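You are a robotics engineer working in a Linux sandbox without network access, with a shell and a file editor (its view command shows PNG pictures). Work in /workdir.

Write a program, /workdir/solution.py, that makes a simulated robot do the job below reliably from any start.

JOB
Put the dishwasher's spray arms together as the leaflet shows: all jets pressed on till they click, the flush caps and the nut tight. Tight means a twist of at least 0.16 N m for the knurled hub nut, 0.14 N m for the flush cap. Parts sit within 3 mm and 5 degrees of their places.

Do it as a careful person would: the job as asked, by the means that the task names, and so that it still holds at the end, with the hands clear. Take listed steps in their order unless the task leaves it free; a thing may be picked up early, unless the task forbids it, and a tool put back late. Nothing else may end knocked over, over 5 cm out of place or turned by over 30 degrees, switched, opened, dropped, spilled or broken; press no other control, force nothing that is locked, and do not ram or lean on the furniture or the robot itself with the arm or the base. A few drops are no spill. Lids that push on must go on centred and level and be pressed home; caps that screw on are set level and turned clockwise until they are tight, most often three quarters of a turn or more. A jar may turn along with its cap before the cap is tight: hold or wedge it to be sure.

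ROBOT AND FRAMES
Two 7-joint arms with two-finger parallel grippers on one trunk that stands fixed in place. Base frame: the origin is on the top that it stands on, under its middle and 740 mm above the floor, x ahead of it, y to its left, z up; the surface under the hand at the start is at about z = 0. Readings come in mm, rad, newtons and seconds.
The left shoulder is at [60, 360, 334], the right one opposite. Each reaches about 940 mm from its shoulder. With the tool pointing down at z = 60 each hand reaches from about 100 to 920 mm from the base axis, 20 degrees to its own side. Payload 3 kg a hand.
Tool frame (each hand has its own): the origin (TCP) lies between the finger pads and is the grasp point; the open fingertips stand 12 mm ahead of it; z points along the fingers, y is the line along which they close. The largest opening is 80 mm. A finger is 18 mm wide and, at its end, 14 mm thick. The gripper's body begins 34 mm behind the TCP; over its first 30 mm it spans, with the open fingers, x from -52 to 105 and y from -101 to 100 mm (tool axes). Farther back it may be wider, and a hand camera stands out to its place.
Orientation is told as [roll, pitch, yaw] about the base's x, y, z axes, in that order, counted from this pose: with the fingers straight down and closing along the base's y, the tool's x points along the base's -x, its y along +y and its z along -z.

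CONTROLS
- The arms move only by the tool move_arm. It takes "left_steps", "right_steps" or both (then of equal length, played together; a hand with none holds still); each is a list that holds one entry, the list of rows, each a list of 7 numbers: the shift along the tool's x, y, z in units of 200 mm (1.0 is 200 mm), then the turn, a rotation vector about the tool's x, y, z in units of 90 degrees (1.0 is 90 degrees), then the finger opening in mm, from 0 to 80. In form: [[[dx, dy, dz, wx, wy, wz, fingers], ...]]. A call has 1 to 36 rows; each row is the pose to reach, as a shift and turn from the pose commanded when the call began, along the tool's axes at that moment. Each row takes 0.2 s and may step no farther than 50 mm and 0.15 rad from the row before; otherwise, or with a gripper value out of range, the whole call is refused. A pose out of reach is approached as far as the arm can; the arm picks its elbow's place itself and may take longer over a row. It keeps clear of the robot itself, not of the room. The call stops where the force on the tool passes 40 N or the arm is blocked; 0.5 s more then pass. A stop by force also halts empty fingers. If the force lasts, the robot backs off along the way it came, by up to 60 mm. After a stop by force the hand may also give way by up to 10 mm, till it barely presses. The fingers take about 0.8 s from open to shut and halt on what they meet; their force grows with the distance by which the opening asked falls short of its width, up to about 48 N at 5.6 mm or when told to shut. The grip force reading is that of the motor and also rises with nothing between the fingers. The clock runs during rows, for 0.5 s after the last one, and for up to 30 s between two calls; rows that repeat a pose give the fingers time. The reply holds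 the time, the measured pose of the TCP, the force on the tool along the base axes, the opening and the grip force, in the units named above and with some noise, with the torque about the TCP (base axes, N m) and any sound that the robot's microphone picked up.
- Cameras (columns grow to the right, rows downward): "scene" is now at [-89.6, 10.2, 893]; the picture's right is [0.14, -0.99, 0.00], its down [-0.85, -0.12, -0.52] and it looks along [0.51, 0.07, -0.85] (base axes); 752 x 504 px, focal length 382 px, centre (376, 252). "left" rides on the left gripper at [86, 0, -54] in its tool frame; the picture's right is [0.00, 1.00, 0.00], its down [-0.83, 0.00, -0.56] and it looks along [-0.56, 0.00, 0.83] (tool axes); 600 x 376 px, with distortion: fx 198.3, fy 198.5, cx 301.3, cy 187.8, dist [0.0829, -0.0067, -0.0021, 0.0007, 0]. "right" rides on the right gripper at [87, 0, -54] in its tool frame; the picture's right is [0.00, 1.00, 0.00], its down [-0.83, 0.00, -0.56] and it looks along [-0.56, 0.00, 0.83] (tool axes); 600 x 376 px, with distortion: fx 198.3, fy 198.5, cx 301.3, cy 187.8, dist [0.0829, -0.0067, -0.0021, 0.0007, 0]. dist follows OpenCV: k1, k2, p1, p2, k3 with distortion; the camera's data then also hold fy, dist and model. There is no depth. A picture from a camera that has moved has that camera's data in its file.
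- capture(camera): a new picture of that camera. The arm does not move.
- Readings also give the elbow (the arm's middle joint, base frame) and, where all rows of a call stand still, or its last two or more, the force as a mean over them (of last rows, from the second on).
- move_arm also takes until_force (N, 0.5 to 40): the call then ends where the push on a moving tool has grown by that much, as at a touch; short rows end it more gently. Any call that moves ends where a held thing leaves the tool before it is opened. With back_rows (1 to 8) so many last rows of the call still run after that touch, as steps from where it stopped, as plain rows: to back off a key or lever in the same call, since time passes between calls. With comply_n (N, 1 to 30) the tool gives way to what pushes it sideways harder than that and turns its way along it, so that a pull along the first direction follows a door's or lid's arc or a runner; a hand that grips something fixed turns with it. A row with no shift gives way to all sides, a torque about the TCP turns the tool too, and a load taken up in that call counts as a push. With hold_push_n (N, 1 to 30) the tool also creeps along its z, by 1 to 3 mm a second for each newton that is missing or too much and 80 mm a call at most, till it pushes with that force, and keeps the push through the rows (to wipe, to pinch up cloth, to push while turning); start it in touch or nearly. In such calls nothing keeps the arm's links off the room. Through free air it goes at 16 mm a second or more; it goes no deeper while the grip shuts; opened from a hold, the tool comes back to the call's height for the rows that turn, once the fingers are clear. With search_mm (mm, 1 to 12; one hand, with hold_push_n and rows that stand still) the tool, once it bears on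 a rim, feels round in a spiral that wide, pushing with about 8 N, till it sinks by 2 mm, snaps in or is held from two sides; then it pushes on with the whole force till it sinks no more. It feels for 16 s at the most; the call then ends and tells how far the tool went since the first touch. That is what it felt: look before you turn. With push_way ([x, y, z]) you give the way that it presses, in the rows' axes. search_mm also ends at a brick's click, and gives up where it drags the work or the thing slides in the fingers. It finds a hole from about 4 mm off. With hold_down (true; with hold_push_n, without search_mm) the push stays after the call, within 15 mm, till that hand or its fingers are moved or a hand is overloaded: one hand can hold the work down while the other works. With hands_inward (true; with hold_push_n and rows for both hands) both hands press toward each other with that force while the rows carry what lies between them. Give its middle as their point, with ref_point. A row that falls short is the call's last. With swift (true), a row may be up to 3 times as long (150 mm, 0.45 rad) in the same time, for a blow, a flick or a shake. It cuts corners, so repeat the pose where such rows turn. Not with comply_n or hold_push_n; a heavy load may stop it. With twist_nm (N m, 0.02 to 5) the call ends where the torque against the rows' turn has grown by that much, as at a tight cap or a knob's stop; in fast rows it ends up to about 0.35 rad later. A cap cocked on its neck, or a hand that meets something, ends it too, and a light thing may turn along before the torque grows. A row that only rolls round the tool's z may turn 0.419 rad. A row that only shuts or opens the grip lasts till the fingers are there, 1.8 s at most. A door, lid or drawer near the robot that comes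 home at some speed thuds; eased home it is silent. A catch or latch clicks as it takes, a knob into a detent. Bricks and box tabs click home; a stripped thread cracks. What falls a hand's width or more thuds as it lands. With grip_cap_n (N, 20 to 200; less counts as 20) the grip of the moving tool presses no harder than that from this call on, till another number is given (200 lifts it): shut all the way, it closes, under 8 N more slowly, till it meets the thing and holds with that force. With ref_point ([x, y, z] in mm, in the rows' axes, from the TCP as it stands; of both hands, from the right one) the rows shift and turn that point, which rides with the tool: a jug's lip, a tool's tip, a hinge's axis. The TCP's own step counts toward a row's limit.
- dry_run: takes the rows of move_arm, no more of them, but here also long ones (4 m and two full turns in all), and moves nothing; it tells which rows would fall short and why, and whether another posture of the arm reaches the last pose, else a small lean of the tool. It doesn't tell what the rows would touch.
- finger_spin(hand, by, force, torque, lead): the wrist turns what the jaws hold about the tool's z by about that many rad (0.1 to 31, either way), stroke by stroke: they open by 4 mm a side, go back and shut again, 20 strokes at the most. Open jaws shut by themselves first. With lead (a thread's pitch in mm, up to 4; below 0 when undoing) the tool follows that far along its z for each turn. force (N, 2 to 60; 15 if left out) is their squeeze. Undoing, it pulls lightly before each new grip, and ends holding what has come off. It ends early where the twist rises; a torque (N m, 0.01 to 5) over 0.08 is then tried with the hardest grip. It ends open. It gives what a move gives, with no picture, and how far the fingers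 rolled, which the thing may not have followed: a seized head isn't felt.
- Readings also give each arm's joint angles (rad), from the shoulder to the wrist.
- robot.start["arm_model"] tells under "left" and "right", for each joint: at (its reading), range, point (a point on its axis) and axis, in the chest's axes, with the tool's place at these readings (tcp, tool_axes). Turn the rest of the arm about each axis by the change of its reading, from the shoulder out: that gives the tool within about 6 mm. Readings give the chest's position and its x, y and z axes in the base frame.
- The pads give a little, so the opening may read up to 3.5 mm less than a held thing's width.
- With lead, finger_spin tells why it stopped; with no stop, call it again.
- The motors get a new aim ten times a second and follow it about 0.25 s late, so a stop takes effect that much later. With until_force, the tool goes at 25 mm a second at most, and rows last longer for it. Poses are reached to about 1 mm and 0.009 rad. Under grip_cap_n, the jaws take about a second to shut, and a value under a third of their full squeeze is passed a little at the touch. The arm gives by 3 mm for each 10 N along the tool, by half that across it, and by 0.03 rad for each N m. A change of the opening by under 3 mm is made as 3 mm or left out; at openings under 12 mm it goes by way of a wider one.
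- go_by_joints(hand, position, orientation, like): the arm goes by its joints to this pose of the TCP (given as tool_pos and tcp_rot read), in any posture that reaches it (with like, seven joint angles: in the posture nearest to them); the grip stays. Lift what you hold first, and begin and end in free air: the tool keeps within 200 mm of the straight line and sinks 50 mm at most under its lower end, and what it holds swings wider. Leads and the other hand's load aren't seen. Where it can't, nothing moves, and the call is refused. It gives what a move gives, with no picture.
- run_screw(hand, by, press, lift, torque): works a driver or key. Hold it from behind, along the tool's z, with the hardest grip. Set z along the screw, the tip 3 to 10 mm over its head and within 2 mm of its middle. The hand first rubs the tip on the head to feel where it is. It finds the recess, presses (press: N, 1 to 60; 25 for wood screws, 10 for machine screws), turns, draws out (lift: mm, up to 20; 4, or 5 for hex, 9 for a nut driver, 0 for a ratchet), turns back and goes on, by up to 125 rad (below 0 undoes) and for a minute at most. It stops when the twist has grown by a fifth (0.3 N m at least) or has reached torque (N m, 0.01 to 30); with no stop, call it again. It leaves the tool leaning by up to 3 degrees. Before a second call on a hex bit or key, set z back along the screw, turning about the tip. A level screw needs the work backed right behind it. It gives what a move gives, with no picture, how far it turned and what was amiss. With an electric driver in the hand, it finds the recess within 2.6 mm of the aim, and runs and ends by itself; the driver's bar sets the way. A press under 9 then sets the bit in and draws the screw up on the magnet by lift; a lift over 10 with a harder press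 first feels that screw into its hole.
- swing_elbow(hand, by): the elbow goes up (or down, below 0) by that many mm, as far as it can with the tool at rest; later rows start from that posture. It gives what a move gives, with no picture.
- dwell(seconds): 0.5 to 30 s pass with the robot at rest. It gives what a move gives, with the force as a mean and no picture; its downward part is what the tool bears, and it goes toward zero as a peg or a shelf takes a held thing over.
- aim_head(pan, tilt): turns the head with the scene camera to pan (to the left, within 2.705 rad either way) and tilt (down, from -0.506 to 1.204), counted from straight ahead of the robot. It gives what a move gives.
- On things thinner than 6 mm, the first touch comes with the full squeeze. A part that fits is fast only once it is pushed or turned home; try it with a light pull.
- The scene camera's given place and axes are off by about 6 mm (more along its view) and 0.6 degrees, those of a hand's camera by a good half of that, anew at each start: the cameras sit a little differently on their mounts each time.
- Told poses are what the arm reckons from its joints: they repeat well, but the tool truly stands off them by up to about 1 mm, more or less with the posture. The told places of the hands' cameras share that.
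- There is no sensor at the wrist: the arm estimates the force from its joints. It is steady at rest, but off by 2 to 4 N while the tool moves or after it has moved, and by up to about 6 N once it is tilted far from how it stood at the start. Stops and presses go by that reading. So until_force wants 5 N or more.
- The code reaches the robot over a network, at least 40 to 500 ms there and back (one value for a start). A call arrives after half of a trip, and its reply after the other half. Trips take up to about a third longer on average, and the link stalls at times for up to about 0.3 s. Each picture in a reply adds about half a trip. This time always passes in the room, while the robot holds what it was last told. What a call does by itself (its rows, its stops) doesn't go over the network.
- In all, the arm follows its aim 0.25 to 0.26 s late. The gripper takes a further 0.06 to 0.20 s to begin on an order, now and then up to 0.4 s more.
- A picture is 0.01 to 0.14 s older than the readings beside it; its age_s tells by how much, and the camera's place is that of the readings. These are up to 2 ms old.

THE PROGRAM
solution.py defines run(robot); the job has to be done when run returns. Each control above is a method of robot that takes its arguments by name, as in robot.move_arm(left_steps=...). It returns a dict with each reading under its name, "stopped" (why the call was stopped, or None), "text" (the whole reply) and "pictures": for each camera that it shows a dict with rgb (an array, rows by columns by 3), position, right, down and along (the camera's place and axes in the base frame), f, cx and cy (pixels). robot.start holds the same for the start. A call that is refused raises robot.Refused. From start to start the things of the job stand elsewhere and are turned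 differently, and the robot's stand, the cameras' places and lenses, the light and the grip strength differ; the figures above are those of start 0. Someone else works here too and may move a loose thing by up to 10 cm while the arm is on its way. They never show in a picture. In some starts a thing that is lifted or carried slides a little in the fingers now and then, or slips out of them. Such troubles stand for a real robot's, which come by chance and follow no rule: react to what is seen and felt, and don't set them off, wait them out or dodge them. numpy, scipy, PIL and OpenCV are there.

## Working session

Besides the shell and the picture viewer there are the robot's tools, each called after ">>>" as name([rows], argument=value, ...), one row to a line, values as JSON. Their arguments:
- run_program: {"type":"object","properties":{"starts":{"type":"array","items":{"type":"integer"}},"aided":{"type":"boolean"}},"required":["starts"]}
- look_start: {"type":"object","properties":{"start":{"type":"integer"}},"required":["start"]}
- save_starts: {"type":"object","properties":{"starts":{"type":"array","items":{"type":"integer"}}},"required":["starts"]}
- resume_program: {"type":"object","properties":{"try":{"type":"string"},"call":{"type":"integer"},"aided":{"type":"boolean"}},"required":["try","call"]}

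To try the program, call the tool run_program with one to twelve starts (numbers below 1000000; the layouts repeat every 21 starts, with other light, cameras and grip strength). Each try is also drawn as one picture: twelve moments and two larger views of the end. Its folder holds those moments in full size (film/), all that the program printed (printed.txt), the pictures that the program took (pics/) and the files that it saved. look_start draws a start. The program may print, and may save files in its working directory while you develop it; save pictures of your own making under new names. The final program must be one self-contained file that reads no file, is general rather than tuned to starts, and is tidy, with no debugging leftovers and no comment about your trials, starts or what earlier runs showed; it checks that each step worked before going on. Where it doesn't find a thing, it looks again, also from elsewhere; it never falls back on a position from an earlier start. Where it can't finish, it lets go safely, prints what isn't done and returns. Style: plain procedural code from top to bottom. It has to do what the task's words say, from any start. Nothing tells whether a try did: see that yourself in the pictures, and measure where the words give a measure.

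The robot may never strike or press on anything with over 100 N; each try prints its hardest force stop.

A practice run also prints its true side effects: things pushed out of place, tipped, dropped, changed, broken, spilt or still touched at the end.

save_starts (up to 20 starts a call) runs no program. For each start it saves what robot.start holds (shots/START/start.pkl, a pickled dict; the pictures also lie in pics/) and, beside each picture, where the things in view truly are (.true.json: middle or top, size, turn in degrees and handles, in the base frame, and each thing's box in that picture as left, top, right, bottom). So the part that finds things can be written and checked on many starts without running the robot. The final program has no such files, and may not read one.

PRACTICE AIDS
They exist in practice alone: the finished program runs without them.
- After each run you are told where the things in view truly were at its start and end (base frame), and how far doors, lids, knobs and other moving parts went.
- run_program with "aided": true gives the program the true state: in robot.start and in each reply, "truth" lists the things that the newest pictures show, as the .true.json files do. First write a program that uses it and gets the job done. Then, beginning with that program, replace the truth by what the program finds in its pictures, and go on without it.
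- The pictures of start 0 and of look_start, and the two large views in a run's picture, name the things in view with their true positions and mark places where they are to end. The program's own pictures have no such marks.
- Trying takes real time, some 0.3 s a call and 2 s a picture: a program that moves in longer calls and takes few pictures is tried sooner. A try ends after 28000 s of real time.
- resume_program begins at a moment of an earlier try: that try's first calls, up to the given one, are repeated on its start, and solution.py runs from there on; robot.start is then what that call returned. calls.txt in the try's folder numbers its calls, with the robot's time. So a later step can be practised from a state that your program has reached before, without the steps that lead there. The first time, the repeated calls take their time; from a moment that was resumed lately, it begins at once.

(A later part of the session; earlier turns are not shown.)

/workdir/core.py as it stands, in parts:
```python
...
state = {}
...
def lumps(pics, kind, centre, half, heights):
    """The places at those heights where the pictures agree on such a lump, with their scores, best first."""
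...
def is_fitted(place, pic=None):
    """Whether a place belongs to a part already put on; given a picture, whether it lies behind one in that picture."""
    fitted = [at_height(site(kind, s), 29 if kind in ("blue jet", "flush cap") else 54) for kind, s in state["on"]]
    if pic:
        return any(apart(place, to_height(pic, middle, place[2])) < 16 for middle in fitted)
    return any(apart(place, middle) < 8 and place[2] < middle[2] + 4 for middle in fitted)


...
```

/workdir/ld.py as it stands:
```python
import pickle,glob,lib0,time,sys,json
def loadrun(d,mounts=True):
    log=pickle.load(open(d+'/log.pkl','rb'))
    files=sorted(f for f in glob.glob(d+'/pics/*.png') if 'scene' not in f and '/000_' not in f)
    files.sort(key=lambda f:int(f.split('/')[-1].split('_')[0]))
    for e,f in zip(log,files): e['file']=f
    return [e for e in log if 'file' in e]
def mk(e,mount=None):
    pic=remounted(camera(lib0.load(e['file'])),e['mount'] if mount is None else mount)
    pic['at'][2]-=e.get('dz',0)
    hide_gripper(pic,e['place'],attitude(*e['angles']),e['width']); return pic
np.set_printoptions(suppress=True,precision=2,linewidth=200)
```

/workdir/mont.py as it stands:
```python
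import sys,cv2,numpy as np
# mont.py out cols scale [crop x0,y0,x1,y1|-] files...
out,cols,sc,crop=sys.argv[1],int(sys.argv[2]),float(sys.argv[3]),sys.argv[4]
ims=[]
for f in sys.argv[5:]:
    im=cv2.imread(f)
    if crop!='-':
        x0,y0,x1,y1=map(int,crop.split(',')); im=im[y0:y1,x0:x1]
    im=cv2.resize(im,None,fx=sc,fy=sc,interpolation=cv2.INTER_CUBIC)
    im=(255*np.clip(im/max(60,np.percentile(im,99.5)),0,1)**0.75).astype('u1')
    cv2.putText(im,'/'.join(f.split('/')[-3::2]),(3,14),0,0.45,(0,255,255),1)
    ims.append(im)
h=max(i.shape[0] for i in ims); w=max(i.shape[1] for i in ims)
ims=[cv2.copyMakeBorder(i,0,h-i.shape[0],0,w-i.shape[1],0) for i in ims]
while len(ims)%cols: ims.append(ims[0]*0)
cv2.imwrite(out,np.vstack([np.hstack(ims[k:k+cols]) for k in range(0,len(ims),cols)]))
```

```bash
cd /workdir; for s in 61 60 47; do echo "#### $s"; grep -E 'INJECT|=====|^[a-zA-Z]|carry_clear|turn_over|recover |examine' runs/028_start$s/printed.txt | grep -v 'examine.*-> () TRUE \[\]' | cut -c1-215 | head -75; done
```

```text
#### 61
[    0.0 #0] ===== calibrate the right camera (cpu 1)
[   22.1 #17] ===== calibrate the left camera (cpu 3)
[   47.1 #34] ===== press on the blue jet at -154 mm (cpu 5)
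[  108.1 #72] ===== press on the blue jet at -112 mm (cpu 6)
[  128.2 #91] INJECT blue jet row 6 of 12 from [537.1 256.6 107.4]
press on the blue jet at -112 mm: the blue jet slipped out of the fingers
[  192.8 #145] examine  left blue jet [473.5  -17.64  12.  ] -> (([474.57 -16.56   9.14],[-0.01  0.05  1.  ])) TRUE [([475.0, -18.0, 9.0], 0)]
[  206.3 #151] examine  left blue jet [535.   122.36  12.  ] -> (([535.52 123.63  10.26],[-0.02  0.04  1.  ])) TRUE [([536.0, 123.0, 9.0], 0)]
[  220.0 #157] examine  left blue jet [433.   353.36  12.  ] -> (([433.49 355.27  13.9 ],[-0.04  0.06  1.  ])) TRUE [([376.0, 357.0, 13.0], 0), ([434.0, 354.0, 13.0], 0)]
[  233.5 #163] examine  left blue jet [319.5  359.36  12.  ] -> (([318.4  360.32  13.55],[-0.03  0.05  1.  ])) TRUE [([319.0, 360.0, 13.0], 0), ([376.0, 357.0, 13.0], 0)]
[  247.1 #169] examine  left blue jet [378.   356.36  12.  ] -> (([376.   357.71  14.04],[-0.06  0.05  1.  ])) TRUE [([319.0, 360.0, 13.0], 0), ([376.0, 357.0, 13.0], 0), ([434.0, 354.0, 13.0], 0)]
[  247.1 #169] recover  left blue jet -> None 
[  288.9 #207] ===== press on the blue jet at -70 mm (cpu 26)
[  326.9 #247] ===== press on the blue jet at 70 mm (cpu 28)
[  362.9 #283] ===== press on the blue jet at 112 mm (cpu 30)
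[  399.6 #317] ===== press on the blue jet at 154 mm (cpu 31)
[  433.3 #350] ===== put on the right flush cap (cpu 32)
[  471.1 #383] ===== tighten the right flush cap (cpu 34)
[  564.0 #452] ===== put on the left flush cap (cpu 34)
[  581.0 #468] INJECT flush cap row 2 of 12 from [ 589.3 -467.   109.9]
put on the left flush cap: the flush cap slipped out of the fingers
[  644.1 #522] examine  right flush cap [ 529.   -458.45   12.  ] -> (([ 527.6  -456.44    9.64],[-0.03  0.01 -1.  ])) TRUE [([527.0, -458.0, 11.0], 180)]
[  671.2 #533] carry_clear  right flush cap [ 527.6  -456.44    9.64] [-0.03  0.01 -1.  ] [ 279.17 -211.34    0.  ] -> None 
put on the left flush cap: the left hand did not get to [ 279. -211.  100.]: out of reach
put on the left flush cap: the left hand did not get to [ 278. -210.  100.]: out of reach
put on the left flush cap: the left hand did not get to [ 278. -210.  100.]: out of reach
put on the left flush cap: the left hand did not get to [ 278. -210.  100.]: out of reach
put on the left flush cap: the left hand did not get to [ 278. -210.  100.]: out of reach
put on the left flush cap: the left hand did not get to [ 278. -210.  100.]: out of reach
put on the left flush cap: the left hand did not get to [ 278. -210.  100.]: out of reach
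put on the left flush cap: the left hand did not get to [ 278. -210.  100.]: out of reach
put on the left flush cap: the left hand did not get to [ 278. -210.  100.]: out of reach
Not done: put on the left flush cap; tighten the left flush cap; put on the hub seal; put on the rinse arm; put on the washer; put on the hub nut; tighten the hub nut; press on the white jet at -72 mm; press on the 
#### 60
[    0.0 #0] ===== calibrate the right camera (cpu 1)
[   21.9 #19] ===== calibrate the left camera (cpu 3)
[   47.1 #36] ===== press on the blue jet at -154 mm (cpu 5)
[   87.1 #72] ===== press on the blue jet at -112 mm (cpu 6)
[  125.2 #107] ===== press on the blue jet at -70 mm (cpu 7)
[  158.6 #137] ===== press on the blue jet at 70 mm (cpu 9)
[  194.1 #174] ===== press on the blue jet at 112 mm (cpu 10)
[  224.0 #204] ===== press on the blue jet at 154 mm (cpu 12)
[  239.9 #219] INJECT blue jet row 0 of 3 from [563.2 333.  110.3]
press on the blue jet at 154 mm: the blue jet slipped out of the fingers
[  304.1 #273] examine  left blue jet [508.   232.68  12.  ] -> () TRUE [([465.0, 191.0, 29.0], 0), ([469.0, 233.0, 29.0], 0)]
[  357.9 #297] examine  left blue jet [449.5    8.68  12.  ] -> () TRUE [([450.0, 10.0, 29.0], 0), ([446.0, -32.0, 29.0], 0), ([453.0, 51.0, 29.0], 0)]
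[  412.2 #321] examine  left blue jet [442.   -70.32  12.  ] -> () TRUE [([446.0, -32.0, 29.0], 0)]
[  439.8 #333] examine  left blue jet [449.5   56.18  12.  ] -> () TRUE [([450.0, 10.0, 29.0], 0), ([453.0, 51.0, 29.0], 0)]
[  452.6 #339] examine  left blue jet [514.5  101.68  12.  ] -> (([561.42 133.57  10.51],[ 0.38  0.61 -0.7 ])) TRUE [([562.0, 132.0, 10.0], 138)]
[  483.2 #353] carry_clear  left blue jet [561.42 133.57  10.51] [ 0.38  0.61 -0.7 ] [318.98 -18.38   0.  ] -> None 
[  491.0 #359] examine  left blue jet [318.98 -18.38   0.  ] -> (([319.35 -17.83   8.73],[ 0.69 -0.11 -0.72])) TRUE [([319.0, -18.0, 10.0], 137)]
[  512.1 #367] turn_over  left blue jet [319.35 -17.83   8.73] [ 0.69 -0.11 -0.72] -> None 
[  520.1 #373] examine  left blue jet [318.98 -18.38   0.  ] -> (([339.88 -25.52   7.5 ],[-0.03  0.03 -1.  ])) TRUE []
[  544.4 #384] turn_over  left blue jet [339.88 -25.52   7.5 ] [-0.03  0.03 -1.  ] -> None 
[  552.2 #390] examine  left blue jet [318.98 -18.38   0.  ] -> (([344.86 -29.02   9.79],[-0.97  0.03  0.25])) TRUE [([346.0, -29.0, 10.0], 90)]
[  580.2 #405] carry_clear  left blue jet [344.86 -29.02   9.79] [-0.97  0.03  0.25] [318.98 -18.38   0.  ] -> None 
[  588.1 #411] examine  left blue jet [318.98 -18.38   0.  ] -> (([319.23 -19.21   9.2 ],[-1.   -0.02  0.01])) TRUE [([319.0, -19.0, 11.0], 90)]
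[  612.6 #422] turn_over  left blue jet [319.23 -19.21   9.2 ] [-1.   -0.02  0.01] -> None 
[  620.6 #428] examine  left blue jet [318.98 -18.38   0.  ] -> (([319.7  -18.41  10.78],[-0.03 -0.02  1.  ])) TRUE [([320.0, -19.0, 9.0], 0)]
[  620.6 #428] recover  left blue jet -> None 
press on the blue jet at 154 mm: the blue jet does not go on
[  753.0 #518] examine  left blue jet [316.5  -63.26  12.  ] -> (([317.06 -63.62  11.23],[-0.01 -0.01  1.  ])) TRUE [([318.0, -64.0, 9.0], 0)]
[  753.0 #518] recover  left blue jet -> None 
[  786.8 #546] ===== put on the right flush cap (cpu 82)
[  809.4 #568] INJECT flush cap row 11 of 15 from [447.9 -81.1 110.1]
put on the right flush cap: the flush cap slipped out of the fingers
[  825.2 #577] ===== tighten the right flush cap (cpu 83)
[  910.0 #633] ===== put on the left flush cap (cpu 84)
[  996.4 #690] ===== tighten the left flush cap (cpu 86)
[ 1083.6 #754] ===== put on the hub seal (cpu 86)
[ 1100.0 #770] INJECT hub seal row 0 of 12 from [ 343.5 -269.1  110.3]
put on the hub seal: the hub seal slipped out of the fingers
put on the hub seal: its top is -4.1 mm off the height it should have
[ 1184.0 #834] examine  right hub seal [ 335.5  -267.04   12.  ] -> (([ 339.9  -266.62   14.83],[-0.07  0.08  0.99])) TRUE [([341.0, -267.0, 14.0], 0)]
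[ 1184.0 #834] recover  right hub seal -> None 
[ 1258.6 #889] ===== put on the rinse arm (cpu 100)
[ 1274.7 #902] INJECT rinse arm row 8 of 9 from [ 458.2 -194.1  109.5]
put on the rinse arm: the rinse arm slipped out of the fingers
put on the rinse arm: its top is -3.7 mm off the height it should have
[ 1348.5 #960] examine  right rinse arm [475.5  122.97  12.  ] -> () TRUE [([444.0, 82.0, 38.0], 23)]
[ 1391.3 #978] examine  right rinse arm [498.   104.97  12.  ] -> () TRUE [([444.0, 82.0, 38.0], 23)]
[ 1405.4 #984] examine  right rinse arm [476.5   72.97  12.  ] -> () TRUE [([444.0, 82.0, 38.0], 23)]
[ 1454.8 #1006] examine  right rinse arm [448.    89.47  12.  ] -> () TRUE [([444.0, 82.0, 38.0], 23)]
[ 1484.2 #1018] examine  right rinse arm [469.    47.47  12.  ] -> () TRUE [([444.0, 82.0, 38.0], 23)]
[ 1570.5 #1056] examine  right rinse arm [440.5  128.97  12.  ] -> () TRUE [([444.0, 82.0, 38.0], 23)]
[ 1570.5 #1056] recover  right rinse arm -> None 
put on the rinse arm: no loose rinse arm is to be seen
[ 1709.0 #1170] examine  right rinse arm [475.5  122.97  12.  ] -> () TRUE [([444.0, 82.0, 38.0], 23)]
[ 1740.6 #1182] examine  right rinse arm [476.5   72.97  12.  ] -> () TRUE [([444.0, 82.0, 38.0], 23)]
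[ 1756.2 #1188] examine  right rinse arm [498.   104.97  12.  ] -> () TRUE [([444.0, 82.0, 38.0], 23)]
[ 1817.9 #1212] examine  right rinse arm [448.    89.47  12.  ] -> () TRUE [([444.0, 82.0, 38.0], 23)]
[ 1899.8 #1244] examine  right rinse arm [469.    47.47  12.  ] -> () TRUE [([444.0, 82.0, 38.0], 23)]
[ 1916.4 #1250] examine  right rinse arm [440.5  130.47  12.  ] -> () TRUE [([444.0, 82.0, 38.0], 23)]
[ 1936.2 #1259] recover  right rinse arm -> None 
put on the rinse arm: no loose rinse arm is to be seen
[ 2088.2 #1372] examine  right rinse arm [475.5  122.97  12.  ] -> () TRUE [([444.0, 82.0, 38.0], 23)]
[ 2140.0 #1394] examine  right rinse arm [475.    72.97  12.  ] -> () TRUE [([444.0, 82.0, 38.0], 23)]
[ 2155.6 #1400] examine  right rinse arm [498.   104.97  12.  ] -> () TRUE [([444.0, 82.0, 38.0], 23)]
[ 2243.4 #1436] examine  right rinse arm [449.5   89.47  12.  ] -> () TRUE [([444.0, 82.0, 38.0], 23)]
[ 2258.7 #1442] examine  right rinse arm [469.    47.47  12.  ] -> () TRUE [([444.0, 82.0, 38.0], 23)]
[ 2326.2 #1471] examine  right rinse arm [440.5  130.47  12.  ] -> () TRUE [([444.0, 82.0, 38.0], 23)]
[ 2326.2 #1471] recover  right rinse arm -> None 
put on the rinse arm: no loose rinse arm is to be seen
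[ 2470.3 #1583] examine  right rinse arm [475.5  122.97  12.  ] -> () TRUE [([444.0, 82.0, 38.0], 23)]
[ 2487.0 #1589] examine  right rinse arm [498.   104.97  12.  ] -> () TRUE [([444.0, 82.0, 38.0], 23)]
[ 2542.6 #1612] examine  right rinse arm [476.5   74.47  12.  ] -> () TRUE [([444.0, 82.0, 38.0], 23)]
[ 2603.8 #1636] examine  right rinse arm [446.5   89.47  12.  ] -> () TRUE [([444.0, 82.0, 38.0], 23)]
[ 2643.4 #1655] examine  right rinse arm [470.5   48.97  12.  ] -> () TRUE [([444.0, 82.0, 38.0], 23)]
[ 2695.6 #1677] examine  right rinse arm [423.   107.97  12.  ] -> () TRUE [([444.0, 82.0, 38.0], 23)]
#### 47
[    0.0 #0] ===== calibrate the right camera (cpu 1)
[   25.5 #19] ===== calibrate the left camera (cpu 3)
[   54.0 #36] ===== press on the blue jet at -154 mm (cpu 4)
[  101.2 #73] ===== press on the blue jet at -112 mm (cpu 5)
[  139.0 #103] ===== press on the blue jet at -70 mm (cpu 7)
[  175.8 #133] ===== press on the blue jet at 70 mm (cpu 8)
[  215.1 #167] ===== press on the blue jet at 112 mm (cpu 9)
[  254.8 #201] ===== press on the blue jet at 154 mm (cpu 11)
[  305.8 #244] ===== put on the right flush cap (cpu 13)
[  330.4 #266] INJECT flush cap row 2 of 6 from [ 527.1 -360.1  110.5]
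put on the right flush cap: the flush cap slipped out of the fingers
put on the right flush cap: its top is -3.7 mm off the height it should have
[  409.5 #324] examine  right flush cap [ 466.   -201.34   12.  ] -> (([ 465.17 -199.78    7.27],[-0.01 -0.02 -1.  ])) TRUE []
[  440.8 #339] carry_clear  right flush cap [ 465.17 -199.78    7.27] [-0.01 -0.02 -1.  ] [301.36 -96.3    0.  ] -> None 
[  457.7 #348] examine  left flush cap [301.36 -96.3    0.  ] -> (([302.94 -94.61   6.42],[-0.01  0.04 -1.  ])) TRUE [([302.0, -95.0, 7.0], 180)]
[  482.1 #357] turn_over  left flush cap [302.94 -94.61   6.42] [-0.01  0.04 -1.  ] -> None 
[  490.7 #363] examine  left flush cap [301.36 -96.3    0.  ] -> (([305.9  -94.95  18.11],[-1.    0.01 -0.1 ])) TRUE [([304.0, -95.0, 16.0], 95)]
put on the right flush cap: the grip missed the fallen flush cap
[  574.2 #423] examine  right flush cap [307.   -94.84  12.  ] -> (([305.65 -96.57  16.98],[-0.99  0.02 -0.1 ])) TRUE [([304.0, -95.0, 16.0], 95)]
[  610.8 #440] carry_clear  right flush cap [305.65 -96.57  16.98] [-0.99  0.02 -0.1 ] [301.36 -96.3    0.  ] -> None 
[  623.9 #447] examine  left flush cap [301.36 -96.3    0.  ] -> (([ 300.91 -104.27   18.  ],[-0.99  0.09 -0.13])) TRUE [([299.0, -104.0, 16.0], 95)]
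put on the right flush cap: the grip missed the fallen flush cap
[  712.9 #507] examine  right flush cap [ 295.5  -105.34   12.  ] -> (([ 301.08 -105.92   16.31],[-0.98  0.07 -0.16])) TRUE [([299.0, -104.0, 16.0], 95)]
[  745.0 #520] carry_clear  right flush cap [ 301.08 -105.92   16.31] [-0.98  0.07 -0.16] [301.36 -96.3    0.  ] -> None 
[  758.1 #527] examine  left flush cap [301.36 -96.3    0.  ] -> (([301.56 -94.81  14.74],[-0.99  0.   -0.15])) TRUE [([300.0, -95.0, 16.0], 95)]
put on the right flush cap: the grip missed the fallen flush cap
[  843.2 #585] examine  right flush cap [295.5  -96.34  12.  ] -> (([301.26 -95.57  14.97],[-0.99  0.02 -0.15])) TRUE [([300.0, -95.0, 16.0], 95)]
[  873.4 #599] carry_clear  right flush cap [301.26 -95.57  14.97] [-0.99  0.02 -0.15] [301.36 -96.3    0.  ] -> None 
[  890.7 #608] examine  left flush cap [301.36 -96.3    0.  ] -> (([300.53 -84.37  16.23],[0.99 0.09 0.14])) TRUE [([299.0, -85.0, 16.0], 95)]
[  917.1 #619] turn_over  left flush cap [300.53 -84.37  16.23] [0.99 0.09 0.14] -> None 
[  926.0 #625] examine  left flush cap [301.36 -96.3    0.  ] -> (([300.52 -84.53   6.34],[-0.04  0.05 -1.  ])) TRUE [([299.0, -85.0, 7.0], 180)]
[  951.3 #636] turn_over  left flush cap [300.52 -84.53   6.34] [-0.04  0.05 -1.  ] -> None 
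[  960.0 #642] examine  left flush cap [301.36 -96.3    0.  ] -> (([303.5  -84.32  16.83],[-0.98  0.05 -0.17])) TRUE [([302.0, -84.0, 16.0], 95)]
put on the right flush cap: the grip missed the fallen flush cap
[ 1044.7 #702] examine  right flush cap [307.   -82.84  12.  ] -> (([302.42 -84.53  16.66],[ 0.99 -0.07  0.11])) TRUE [([302.0, -84.0, 16.0], 95)]
[ 1072.8 #714] carry_clear  right flush cap [302.42 -84.53  16.66] [ 0.99 -0.07  0.11] [301.36 -96.3    0.  ] -> None 
[ 1092.3 #724] examine  left flush cap [301.36 -96.3    0.  ] -> (([301.64 -95.61  18.24],[-0.99 -0.04 -0.12])) TRUE [([301.0, -96.0, 16.0], 95)]
put on the right flush cap: the grip missed the fallen flush cap
[ 1180.0 #783] examine  right flush cap [297.   -94.84  12.  ] -> (([302.09 -96.83  15.76],[-0.99  0.02 -0.16])) TRUE [([301.0, -96.0, 16.0], 95)]
[ 1211.2 #797] carry_clear  right flush cap [302.09 -96.83  15.76] [-0.99  0.02 -0.16] [301.36 -96.3    0.  ] -> None 
[ 1229.2 #806] examine  left flush cap [301.36 -96.3    0.  ] -> () TRUE [([300.0, -96.0, 16.0], 95)]
put on the right flush cap: the flush cap does not come to stand upright
[ 1306.2 #860] examine  right flush cap [295.5  -94.84  12.  ] -> (([300.48 -97.08  16.88],[-0.97 -0.11 -0.22])) TRUE [([300.0, -96.0, 16.0], 95)]
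[ 1336.4 #874] carry_clear  right flush cap [300.48 -97.08  16.88] [-0.97 -0.11 -0.22] [301.36 -96.3    0.  ] -> None 
[ 1353.5 #883] examine  left flush cap [301.36 -96.3    0.  ] -> (([299.83 -95.94  19.66],[-0.99 -0.   -0.15])) TRUE [([299.0, -96.0, 16.0], 95)]
put on the right flush cap: the grip missed the fallen flush cap
[ 1440.5 #944] examine  right flush cap [297.   -96.34  12.  ] -> (([299.9  -98.28  15.93],[-0.98  0.03 -0.17])) TRUE [([299.0, -96.0, 16.0], 95)]
[ 1467.0 #954] carry_clear  right flush cap [299.9  -98.28  15.93] [-0.98  0.03 -0.17] [301.36 -96.3    0.  ] -> None 
[ 1484.8 #963] examine  left flush cap [301.36 -96.3    0.  ] -> (([ 298.96 -124.9    17.91],[-0.98  0.15 -0.1 ])) TRUE [([297.0, -126.0, 16.0], 95)]
[ 1516.5 #978] carry_clear  left flush cap [ 298.96 -124.9    17.91] [-0.98  0.15 -0.1 ] [301.36 -96.3    0.  ] -> None 
[ 1525.2 #984] examine  left flush cap [301.36 -96.3    0.  ] -> (([301.62 -93.62  16.89],[-0.99  0.04 -0.13])) TRUE [([299.0, -93.0, 16.0], 95)]
put on the right flush cap: the grip missed the fallen flush cap
Not done: put on the right flush cap; tighten the right flush cap; put on the left flush cap; tighten the left flush cap; put on the hub seal; put on the rinse arm; put on the washer; put on the hub nut; tighten the
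```

```bash
cd /workdir && grep -n 'limit at 40' runs/028_start60/printed.txt | cut -c1-300; awk '/#428\] recover/{f=1} f' runs/028_start60/printed.txt | head -24 | cut -c1-260; cat > /tmp/b.py <<'E'
exec(open('core.py').read()); exec(open('ld.py').read())
L=loadrun('runs/028_start60')
sel=[e for e in L if 900<e['call']<1010]
for e in sel: print(e['call'],e['hand'],e['place'],e['angles'],e['file'])
E
python3 /tmp/b.py | head -60
```

```text
264:[  813.4 #569] EVENT {'stopped': 'stopped in row 16 (right hand): the force on the tool passed its limit at 40 N (the readings are from after the stop); the commanded pose is now the measured one'} [445.0, -83.6, 50.5] [2.6, -0.6, 0.3] 13.8
[  620.6 #428] recover  left blue jet -> None 
[  629.5 #434] closer blue jet [320.45 -18.18   0.  ] tri [319.84 -18.21   0.72] 0.39
[  632.7 #435] lower  left [320.45 -18.18  37.4 ] [0. 0. 0.] -> 0.40 p=[320.8 -18.5  37.8] F=[0.5, 1.0, -0.4] Tz=0.1 w=27.8 gf=0.0
[  635.8 #440] closer blue jet [320.45 -18.18   0.  ] tri [320.12 -18.12   0.11] 0.36
[  637.9 #441] lower  left [320.45 -18.18  16.9 ] [0. 0. 0.] -> 0.00 p=[319.9 -18.2  16.9] F=[3.3, -1.3, 3.8] Tz=-0.02 w=27.8 gf=0.0
[  638.8 #442] fingers  left 0 -> None p=[319.9 -18.2  16.9] F=[3.3, -1.4, 4.1] Tz=-0.02 w=20.0 gf=35.0
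[  638.8 #442] grasp  left blue jet [320.45 -18.18   0.  ] [320.45 -18.18  16.9 ] [0. 0. 0.] -> True 
[  643.0 #445] HELD blue wash jet true-assumed [-0.  -0.7 -2.6] tilt 0
[  643.0 #445] locate_arm  left 154 -> ({..},{70: '[466.13 190.97  37.  ]', 112: '[469.15 233.02  37.  ]', 154: '[471.87 275.19  27.5 ]', 208: '[475.8  329.11  28.5 ]'}) arm=[461.3 121.4] 86.0
[  643.0 #445] check_load {..} left -> [-3.3   0.05] 
[  646.8 #446] lower  left [471.32 275.16  46.9 ] [0. 0. 0.] -> 0.00 p=[472.  274.9  46.9] F=[1.9, -0.3, 0.9] Tz=-0.04 w=19.5 gf=35.1
[  649.8 #451] HELD blue wash jet true-assumed [-0.3 -0.2 -3. ] tilt 0
[  652.7 #453] lower  left [471.32 275.16  37.9 ] [0. 0. 0.] -> 2.70 p=[471.3 275.1  40.6] F=[2.3, 1.4, 2.4] Tz=0.06 w=19.5 gf=35.1
[  669.7 #454] EVENT {'text': ['the left tool went since the first touch: [-1.1, 3.0, -0.1]']} [470.4, 277.8, 40.6] [-2.5, -0.9, 9.3] 19.5
[  670.8 #455] lower  left [470.4 277.8  37.9] [0. 0. 0.] -> 2.80 p=[470.3 278.1  40.7] F=[0.3, -0.3, 3.0] Tz=-0.28 w=19.5 gf=35.1
press on the blue jet at 154 mm: the blue jet does not go on
[  676.8 #459] JOINTS left [0.288, -0.552, -0.759, 2.803, -0.518, 0.826, -0.028] -> [-0.421, -0.424, 0.016, 2.833, 0.0, 0.724, -0.412] [384.2, 500.2, 219.7] None
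[  685.7 #461] lower  left [317.91 -63.18  26.9 ] [0. 0. 0.] -> 0.30 p=[318.7 -63.7  27.2] F=[1.3, 0.9, 3.1] Tz=0.14 w=19.5 gf=34.7
[  687.5 #462] lower  left [317.91 -63.18  15.4 ] [0. 0. 0.] -> 4.00 p=[317.8 -63.8  19.4] F=[1.9, 2.5, 4.6] Tz=0.17 w=19.5 gf=35.1
[  688.5 #463] fingers  left 27.50 -> None p=[317.8 -63.8  19.3] F=[2.0, 2.3, 3.8] Tz=0.16 w=27.5 gf=0.2
[  695.7 #467] locate_arm  left 154 -> ({..},{70: '[464.46 194.22  37.  ]', 112: '[467.21 236.46  37.  ]', 154: '[469.59 278.65  27.5 ]', 208: '[473.07 332.61  28.5 ]'}) arm=[460.2 124.7] 86.5
[  714.5 #484] SWING left [0.098, 0.232, 0.913, 2.501, -0.38, 0.532, 1.328] -> [0.454, 0.164, 0.574, 2.512, -0.194, 0.499, 1.192] [290.7, -44.9, 128.7]
[  753.0 #518] fit [317.1 -63.6  11.2] [-120.    1.] score 0.57
[  753.0 #518] fit [310.8 -93.5  57. ] [41. 64.] score 0.09
906 right [461.3 124.  107.4] [ 0.    0.   -0.01] runs/028_start60/pics/967_right.png
912 right [ 289.5 -355.6  131.5] [-0.01  0.38  0.  ] runs/028_start60/pics/973_right.png
914 right [ 400.8 -355.1  129.3] [0.   0.01 0.  ] runs/028_start60/pics/975_right.png
916 right [ 529.8 -354.8  131.1] [ 0.   -0.01 -0.  ] runs/028_start60/pics/977_right.png
918 right [ 288.9 -215.9  129.9] [0.   0.23 0.  ] runs/028_start60/pics/979_right.png
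920 right [ 401.  -216.1  129.3] [0.   0.01 0.  ] runs/028_start60/pics/981_right.png
922 right [ 529.9 -215.2  130.5] [ 0. -0.  0.] runs/028_start60/pics/983_right.png
924 right [289.3 -45.  129.8] [-0. -0. -0.] runs/028_start60/pics/985_right.png
926 right [401.2 -45.9 129.6] [ 0.  0. -0.] runs/028_start60/pics/987_right.png
928 right [529.8 -44.6 129.7] [-0.    0.    0.01] runs/028_start60/pics/989_right.png
930 right [290.3 124.1 129.9] [-0. -0. -0.] runs/028_start60/pics/991_right.png
932 right [398.9 124.9 130.3] [0.   0.   0.01] runs/028_start60/pics/993_right.png
934 right [529.6 125.1 130.2] [0.   0.01 0.  ] runs/028_start60/pics/995_right.png
937 left [288.8 294.5 129.7] [0.   0.36 0.01] runs/028_start60/pics/998_left.png
939 left [400.5 294.1 130.4] [-0.    0.   -0.01] runs/028_start60/pics/1000_left.png
941 left [531.  294.3 129.7] [0. 0. 0.] runs/028_start60/pics/1002_left.png
943 left [289.1 465.  129.1] [ 0.    0.31 -0.01] runs/028_start60/pics/1004_left.png
945 left [400.7 463.8 130.1] [-0.  0.  0.] runs/028_start60/pics/1006_left.png
947 left [529.8 464.6 129.7] [-0.  0.  0.] runs/028_start60/pics/1008_left.png
949 left [290.4 623.  129.1] [ 0. -0.  0.] runs/028_start60/pics/1010_left.png
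951 left [398.9 626.1 130. ] [ 0. -0.  0.] runs/028_start60/pics/1013_left.png
953 left [529.7 624.8 130.3] [ 0.  0. -0.] runs/028_start60/pics/1015_left.png
956 right [474.3 123.6  98.1] [1.3 0.  0. ] runs/028_start60/pics/1018_right.png
958 right [475.9 122.2 100.7] [ 0. -0.  0.] runs/028_start60/pics/1020_right.png
960 right [475.4 122.7 100.4] [-1.3   0.01 -0.  ] runs/028_start60/pics/1022_right.png
962 right [455.9 -81.4  99.7] [ 1.3 -0.  -0. ] runs/028_start60/pics/1024_right.png
964 right [456.9 -81.3 100.4] [-0.01 -0.   -0.  ] runs/028_start60/pics/1026_right.png
966 right [457.4 -81.5 100.1] [-1.3  0.  -0. ] runs/028_start60/pics/1028_right.png
968 right [ 455.9 -271.9   99. ] [ 1.31 -0.    0.01] runs/028_start60/pics/1030_right.png
970 right [ 454.7 -270.2   99.6] [-0.01 -0.   -0.01] runs/028_start60/pics/1032_right.png
972 right [ 454.6 -270.7  100. ] [-1.3  0.  -0. ] runs/028_start60/pics/1034_right.png
974 right [495.8 105.1 101.8] [ 1.31  0.   -0.  ] runs/028_start60/pics/1036_right.png
976 right [497.9 105.1  99.6] [-0.01 -0.    0.  ] runs/028_start60/pics/1038_right.png
978 right [497.6 104.7  99.5] [-1.29 -0.    0.  ] runs/028_start60/pics/1040_right.png
980 right [477.2  73.4 100.6] [1.31 0.   0.  ] runs/028_start60/pics/1042_right.png
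982 right [476.   72.5  99.5] [-0.01  0.   -0.01] runs/028_start60/pics/1044_right.png
984 right [476.6  73.2 100.1] [-1.3 -0.   0. ] runs/028_start60/pics/1046_right.png
987 left [520.2 518.6  99.5] [1.3 0.  0. ] runs/028_start60/pics/1050_left.png
989 left [519.9 519.   99.6] [-0.   -0.01 -0.  ] runs/028_start60/pics/1052_left.png
991 left [520.4 517.9  99.8] [-1.3  0.   0. ] runs/028_start60/pics/1054_left.png
996 right [613.7  53.8  99.7] [ 1.3  0.  -0. ] runs/028_start60/pics/1059_right.png
998 right [613.8  52.1 100.2] [ 0. -0.  0.] runs/028_start60/pics/1061_right.png
1000 right [614.3  52.7 100.4] [-1.3  0.   0. ] runs/028_start60/pics/1063_right.png
1002 right [448.1  88.6 100. ] [ 1.3 -0.  -0. ] runs/028_start60/pics/1065_right.png
1004 right [448.3  89.5  99.7] [-0.  0.  0.] runs/028_start60/pics/1067_right.png
1006 right [448.   89.3 100.4] [-1.3  0.   0. ] runs/028_start60/pics/1069_right.png
1008 right [ 400.6 -277.6  100.5] [1.31 0.   0.  ] runs/028_start60/pics/1071_right.png
```

```bash
cd /workdir && P=runs/028_start60/pics; python3 mont.py v/a.png 3 0.85 - $P/967_right.png $P/987_right.png $P/989_right.png $P/991_right.png $P/993_right.png $P/995_right.png $P/1065_right.png $P/1067_right.png $P/1069_right.png; sed -n 255,270p runs/028_start60/printed.txt | cut -c1-220
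```

```text
[  801.6 #560] lower  right [ 514.74 -271.93   38.4 ] [0. 0. 0.] -> -0.10 p=[ 515.2 -272.    38.3] F=[0.9, -0.4, -0.3] Tz=0.23 w=39.5 gf=0.1
[  803.1 #563] closer flush cap [ 514.74 -271.93    4.  ] tri [ 514.3  -271.91    5.13] 0.32
[  805.4 #564] lower  right [ 514.74 -271.93   19.4 ] [0. 0. 0.] -> 0.30 p=[ 514.7 -270.9   19.7] F=[1.5, -1.3, -0.8] Tz=0.1 w=39.5 gf=0.0
[  806.5 #565] fingers  right 0 -> None p=[ 514.7 -270.9   19.6] F=[1.3, -1.5, -0.9] Tz=0.1 w=30.8 gf=35.1
[  806.5 #565] grasp  right flush cap [ 514.74 -271.93    4.  ] [ 514.74 -271.93   19.4 ] [0. 0. 0.] -> True 
[  809.4 #568] HELD flush cap true-assumed [ 0.1  0.1 -0.5] tilt 1
[  809.4 #568] locate_arm  right -208 -> ({..},{-154: '[449.11 -28.38  37.  ]', -112: '[451.84  13.88  37.  ]', -70: '[454.66  56.25  37.  ]', -208: '[445.13 -82.7   28.5 ]'}) arm=[459.5 125.4] 86.1
[  809.4 #568] check_load {..} right -> [0.42 0.34] 
[  809.4 #568] INJECT flush cap row 11 of 15 from [447.9 -81.1 110.1]
[  813.4 #569] EVENT {'stopped': 'stopped in row 16 (right hand): the force on the tool passed its limit at 40 N (the readings are from after the stop); the commanded pose is now the measured one'} [445.0, -83.6, 50.5] [
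put on the right flush cap: the flush cap slipped out of the fingers
[  814.1 #570] fingers  right 21.80 -> None p=[445.  -83.6  50.5] F=[2.5, -0.8, -0.2] Tz=0.2 w=21.8 gf=0.0
[  818.8 #574] locate_arm  right -208 -> ({..},{-154: '[449.   -28.75  37.  ]', -112: '[451.85  13.39  37.  ]', -70: '[454.44  55.5   37.  ]'}) arm=[459.  125.1] 86.3
[  822.1 #575] lower  right [445.58 -82.42  56.4 ] [0. 0. 0.] -> 0.50 p=[445.8 -82.6  56.9] F=[0.8, 0.2, 0.7] Tz=0.23 w=21.8 gf=0.1
[  824.1 #576] lower  right [445.58 -82.42  46.4 ] [0. 0. 0.] -> 3.90 p=[446.2 -83.3  50.3] F=[1.2, -1.8, -0.6] Tz=0.18 w=21.8 gf=0.1
[  824.1 #576] feel_top  right [445.58 -82.42  38.  ] 22 -> -0.10 p=[446.2 -83.3  50.3] F=[1.2, -1.8, -0.6] Tz=0.18 w=21.8 gf=0.1
```

View /workdir/v/a.png

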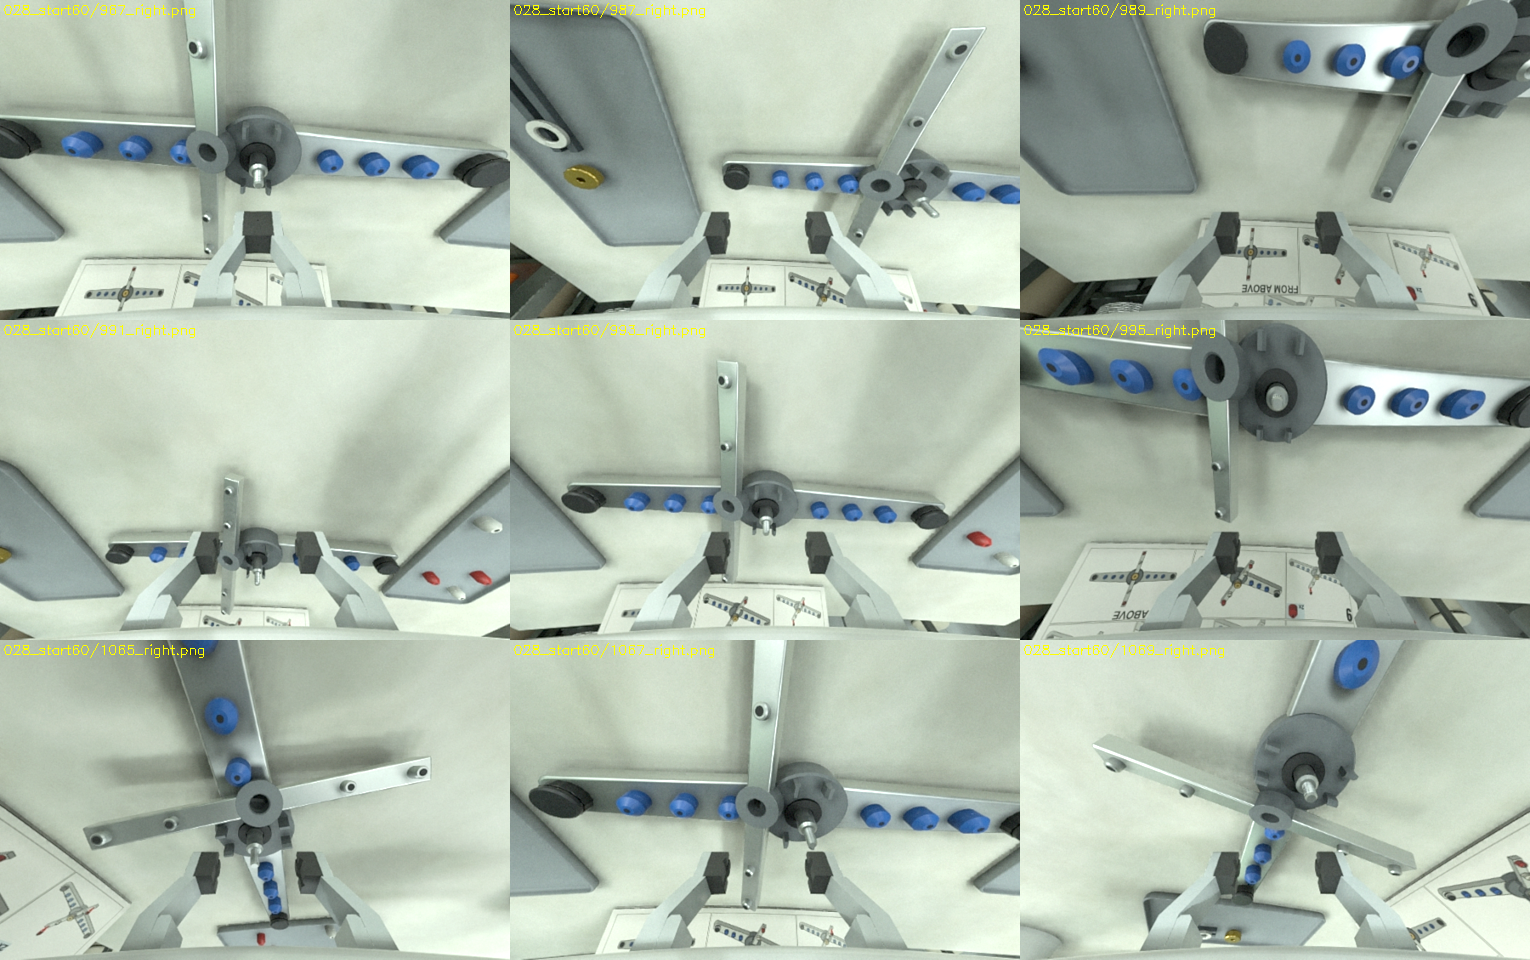

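```bash
cd /workdir && cat > /tmp/b.py <<'E'
exec(open('core.py').read()); exec(open('ld.py').read())
L=loadrun('runs/028_start60')
sel=[e for e in L if 222<e['call']<268]
state.update(arm=sel[0]['arm'],on=sel[-1]['on'])
print(state)
for e in sel:
    pic=mk(e); x,y=e['place'][:2]
    r=[(spot.round(),round(score,2),is_fitted(spot,pic)) for spot,score in lumps([pic],'blue jet',(x+20,y),150,[12])]
    print(e['call'],e['place'],e['file'].split('/')[-1],r[:7])
E
python3 /tmp/b.py | cut -c1-420 | sed 's/array//g'
```

```text
{'arm': ([459.98, 121.25,   1.49]), 'on': {('blue jet', -70), ('blue jet', -154), ('blue jet', -112), ('blue jet', 112), ('blue jet', 70)}}
223 [472.8 274.9 109.3] 255_left.png [(([512., 233.,  12.]), 0.65, False), (([478., 176.,  12.]), 0.65, True), (([481., 227.,  12.]), 0.62, True), (([490., 341.,  12.]), 0.12, False)]
226 [ 289.  -358.5  129.5] 258_right.png [(([ 333., -478.,   12.]), 0.12, False), (([ 278., -478.,   12.]), 0.12, False), (([ 184., -472.,   12.]), 0.12, False), (([ 297., -476.,   12.]), 0.11, False)]
228 [ 400.7 -358.7  130.9] 260_right.png [(([ 407., -269.,   12.]), 0.14, False), (([ 502., -278.,   12.]), 0.13, False), (([ 371., -275.,   12.]), 0.1, False)]
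230 [ 530.5 -358.3  129.5] 262_right.png [(([ 490., -477.,   12.]), 0.16, False), (([ 464., -475.,   12.]), 0.11, False)]
232 [ 290.  -218.5  129.1] 265_right.png []
234 [ 399.7 -219.5  129.4] 267_right.png [(([ 505., -272.,   12.]), 0.12, False), (([ 388., -270.,   12.]), 0.11, False)]
236 [ 530.4 -218.9  130.9] 269_right.png [(([441., -69.,  12.]), 0.22, False), (([ 655., -108.,   12.]), 0.11, False)]
239 [289.5 -48.1 130.8] 272_left.png [(([458., -30.,  12.]), 0.65, True), (([449.,  57.,  12.]), 0.15, False), (([418.,  97.,  12.]), 0.11, False)]
241 [400.9 -48.9 129.2] 274_left.png [(([469.,  20.,  12.]), 0.65, True), (([473.,  68.,  12.]), 0.64, True), (([460.,  56.,  12.]), 0.64, True), (([466., -28.,  12.]), 0.63, True), (([454., -89.,  12.]), 0.1, False)]
243 [529.  -50.  129.8] 276_left.png [(([446., -29.,  12.]), 0.87, True), (([450.,  16.,  12.]), 0.75, True), (([453.,  66.,  12.]), 0.62, True), (([681.,  61.,  12.]), 0.22, False), (([688., -17.,  12.]), 0.16, False), (([ 456., -200.,   12.]), 0.11, False)]
245 [290.7 121.1 130.7] 279_left.png [(([449.,   6.,  12.]), 0.24, False)]
247 [399.3 121.3 130.1] 281_left.png [(([469.,  -6.,  12.]), 0.67, True), (([473.,  42.,  12.]), 0.65, True), (([485., 202.,  12.]), 0.63, True), (([475., 238.,  12.]), 0.61, True), (([470., 195.,  12.]), 0.59, True), (([512., 237.,  12.]), 0.58, False), (([508., 105.,  12.]), 0.12, False)]
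249 [530.7 121.8 130. ] 283_left.png [(([506., 234.,  12.]), 0.78, False), (([455.,  44.,  12.]), 0.74, True), (([467., 201.,  12.]), 0.71, True), (([473., 251.,  12.]), 0.6, True), (([449.,  -7.,  12.]), 0.59, True), (([677., 137.,  12.]), 0.2, False), (([465., 122.,  12.]), 0.13, False)]
251 [288.3 291.  130.2] 285_left.png []
253 [401.7 291.5 129.4] 287_left.png [(([485., 178.,  12.]), 0.66, True), (([471., 186.,  12.]), 0.63, True), (([476., 230.,  12.]), 0.59, True), (([521., 426.,  12.]), 0.17, False)]
255 [530.1 292.4 130.9] 289_left.png [(([508., 232.,  12.]), 0.82, False), (([471., 226.,  12.]), 0.77, True), (([468., 177.,  12.]), 0.65, True), (([526., 426.,  12.]), 0.19, False), (([667., 154.,  12.]), 0.12, False)]
257 [290.4 459.3 129. ] 291_left.png []
259 [400.4 461.4 130. ] 293_left.png [(([554., 439.,  12.]), 0.21, False), (([516., 439.,  12.]), 0.17, False), (([390., 436.,  12.]), 0.11, False)]
261 [527.7 461.2 130.9] 296_left.png [(([549., 437.,  12.]), 0.18, False), (([539., 521.,  12.]), 0.18, False), (([519., 448.,  12.]), 0.15, False), (([509., 506.,  12.]), 0.14, False), (([533., 442.,  12.]), 0.1, False)]
263 [291.8 621.7 129.7] 298_left.png []
265 [399.1 621.4 130. ] 300_left.png [(([544., 506.,  12.]), 0.21, False), (([506., 522.,  12.]), 0.19, False)]
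267 [531.1 620.4 130.4] 302_left.png [(([533., 499.,  12.]), 0.22, False), (([517., 530.,  12.]), 0.17, False)]
```

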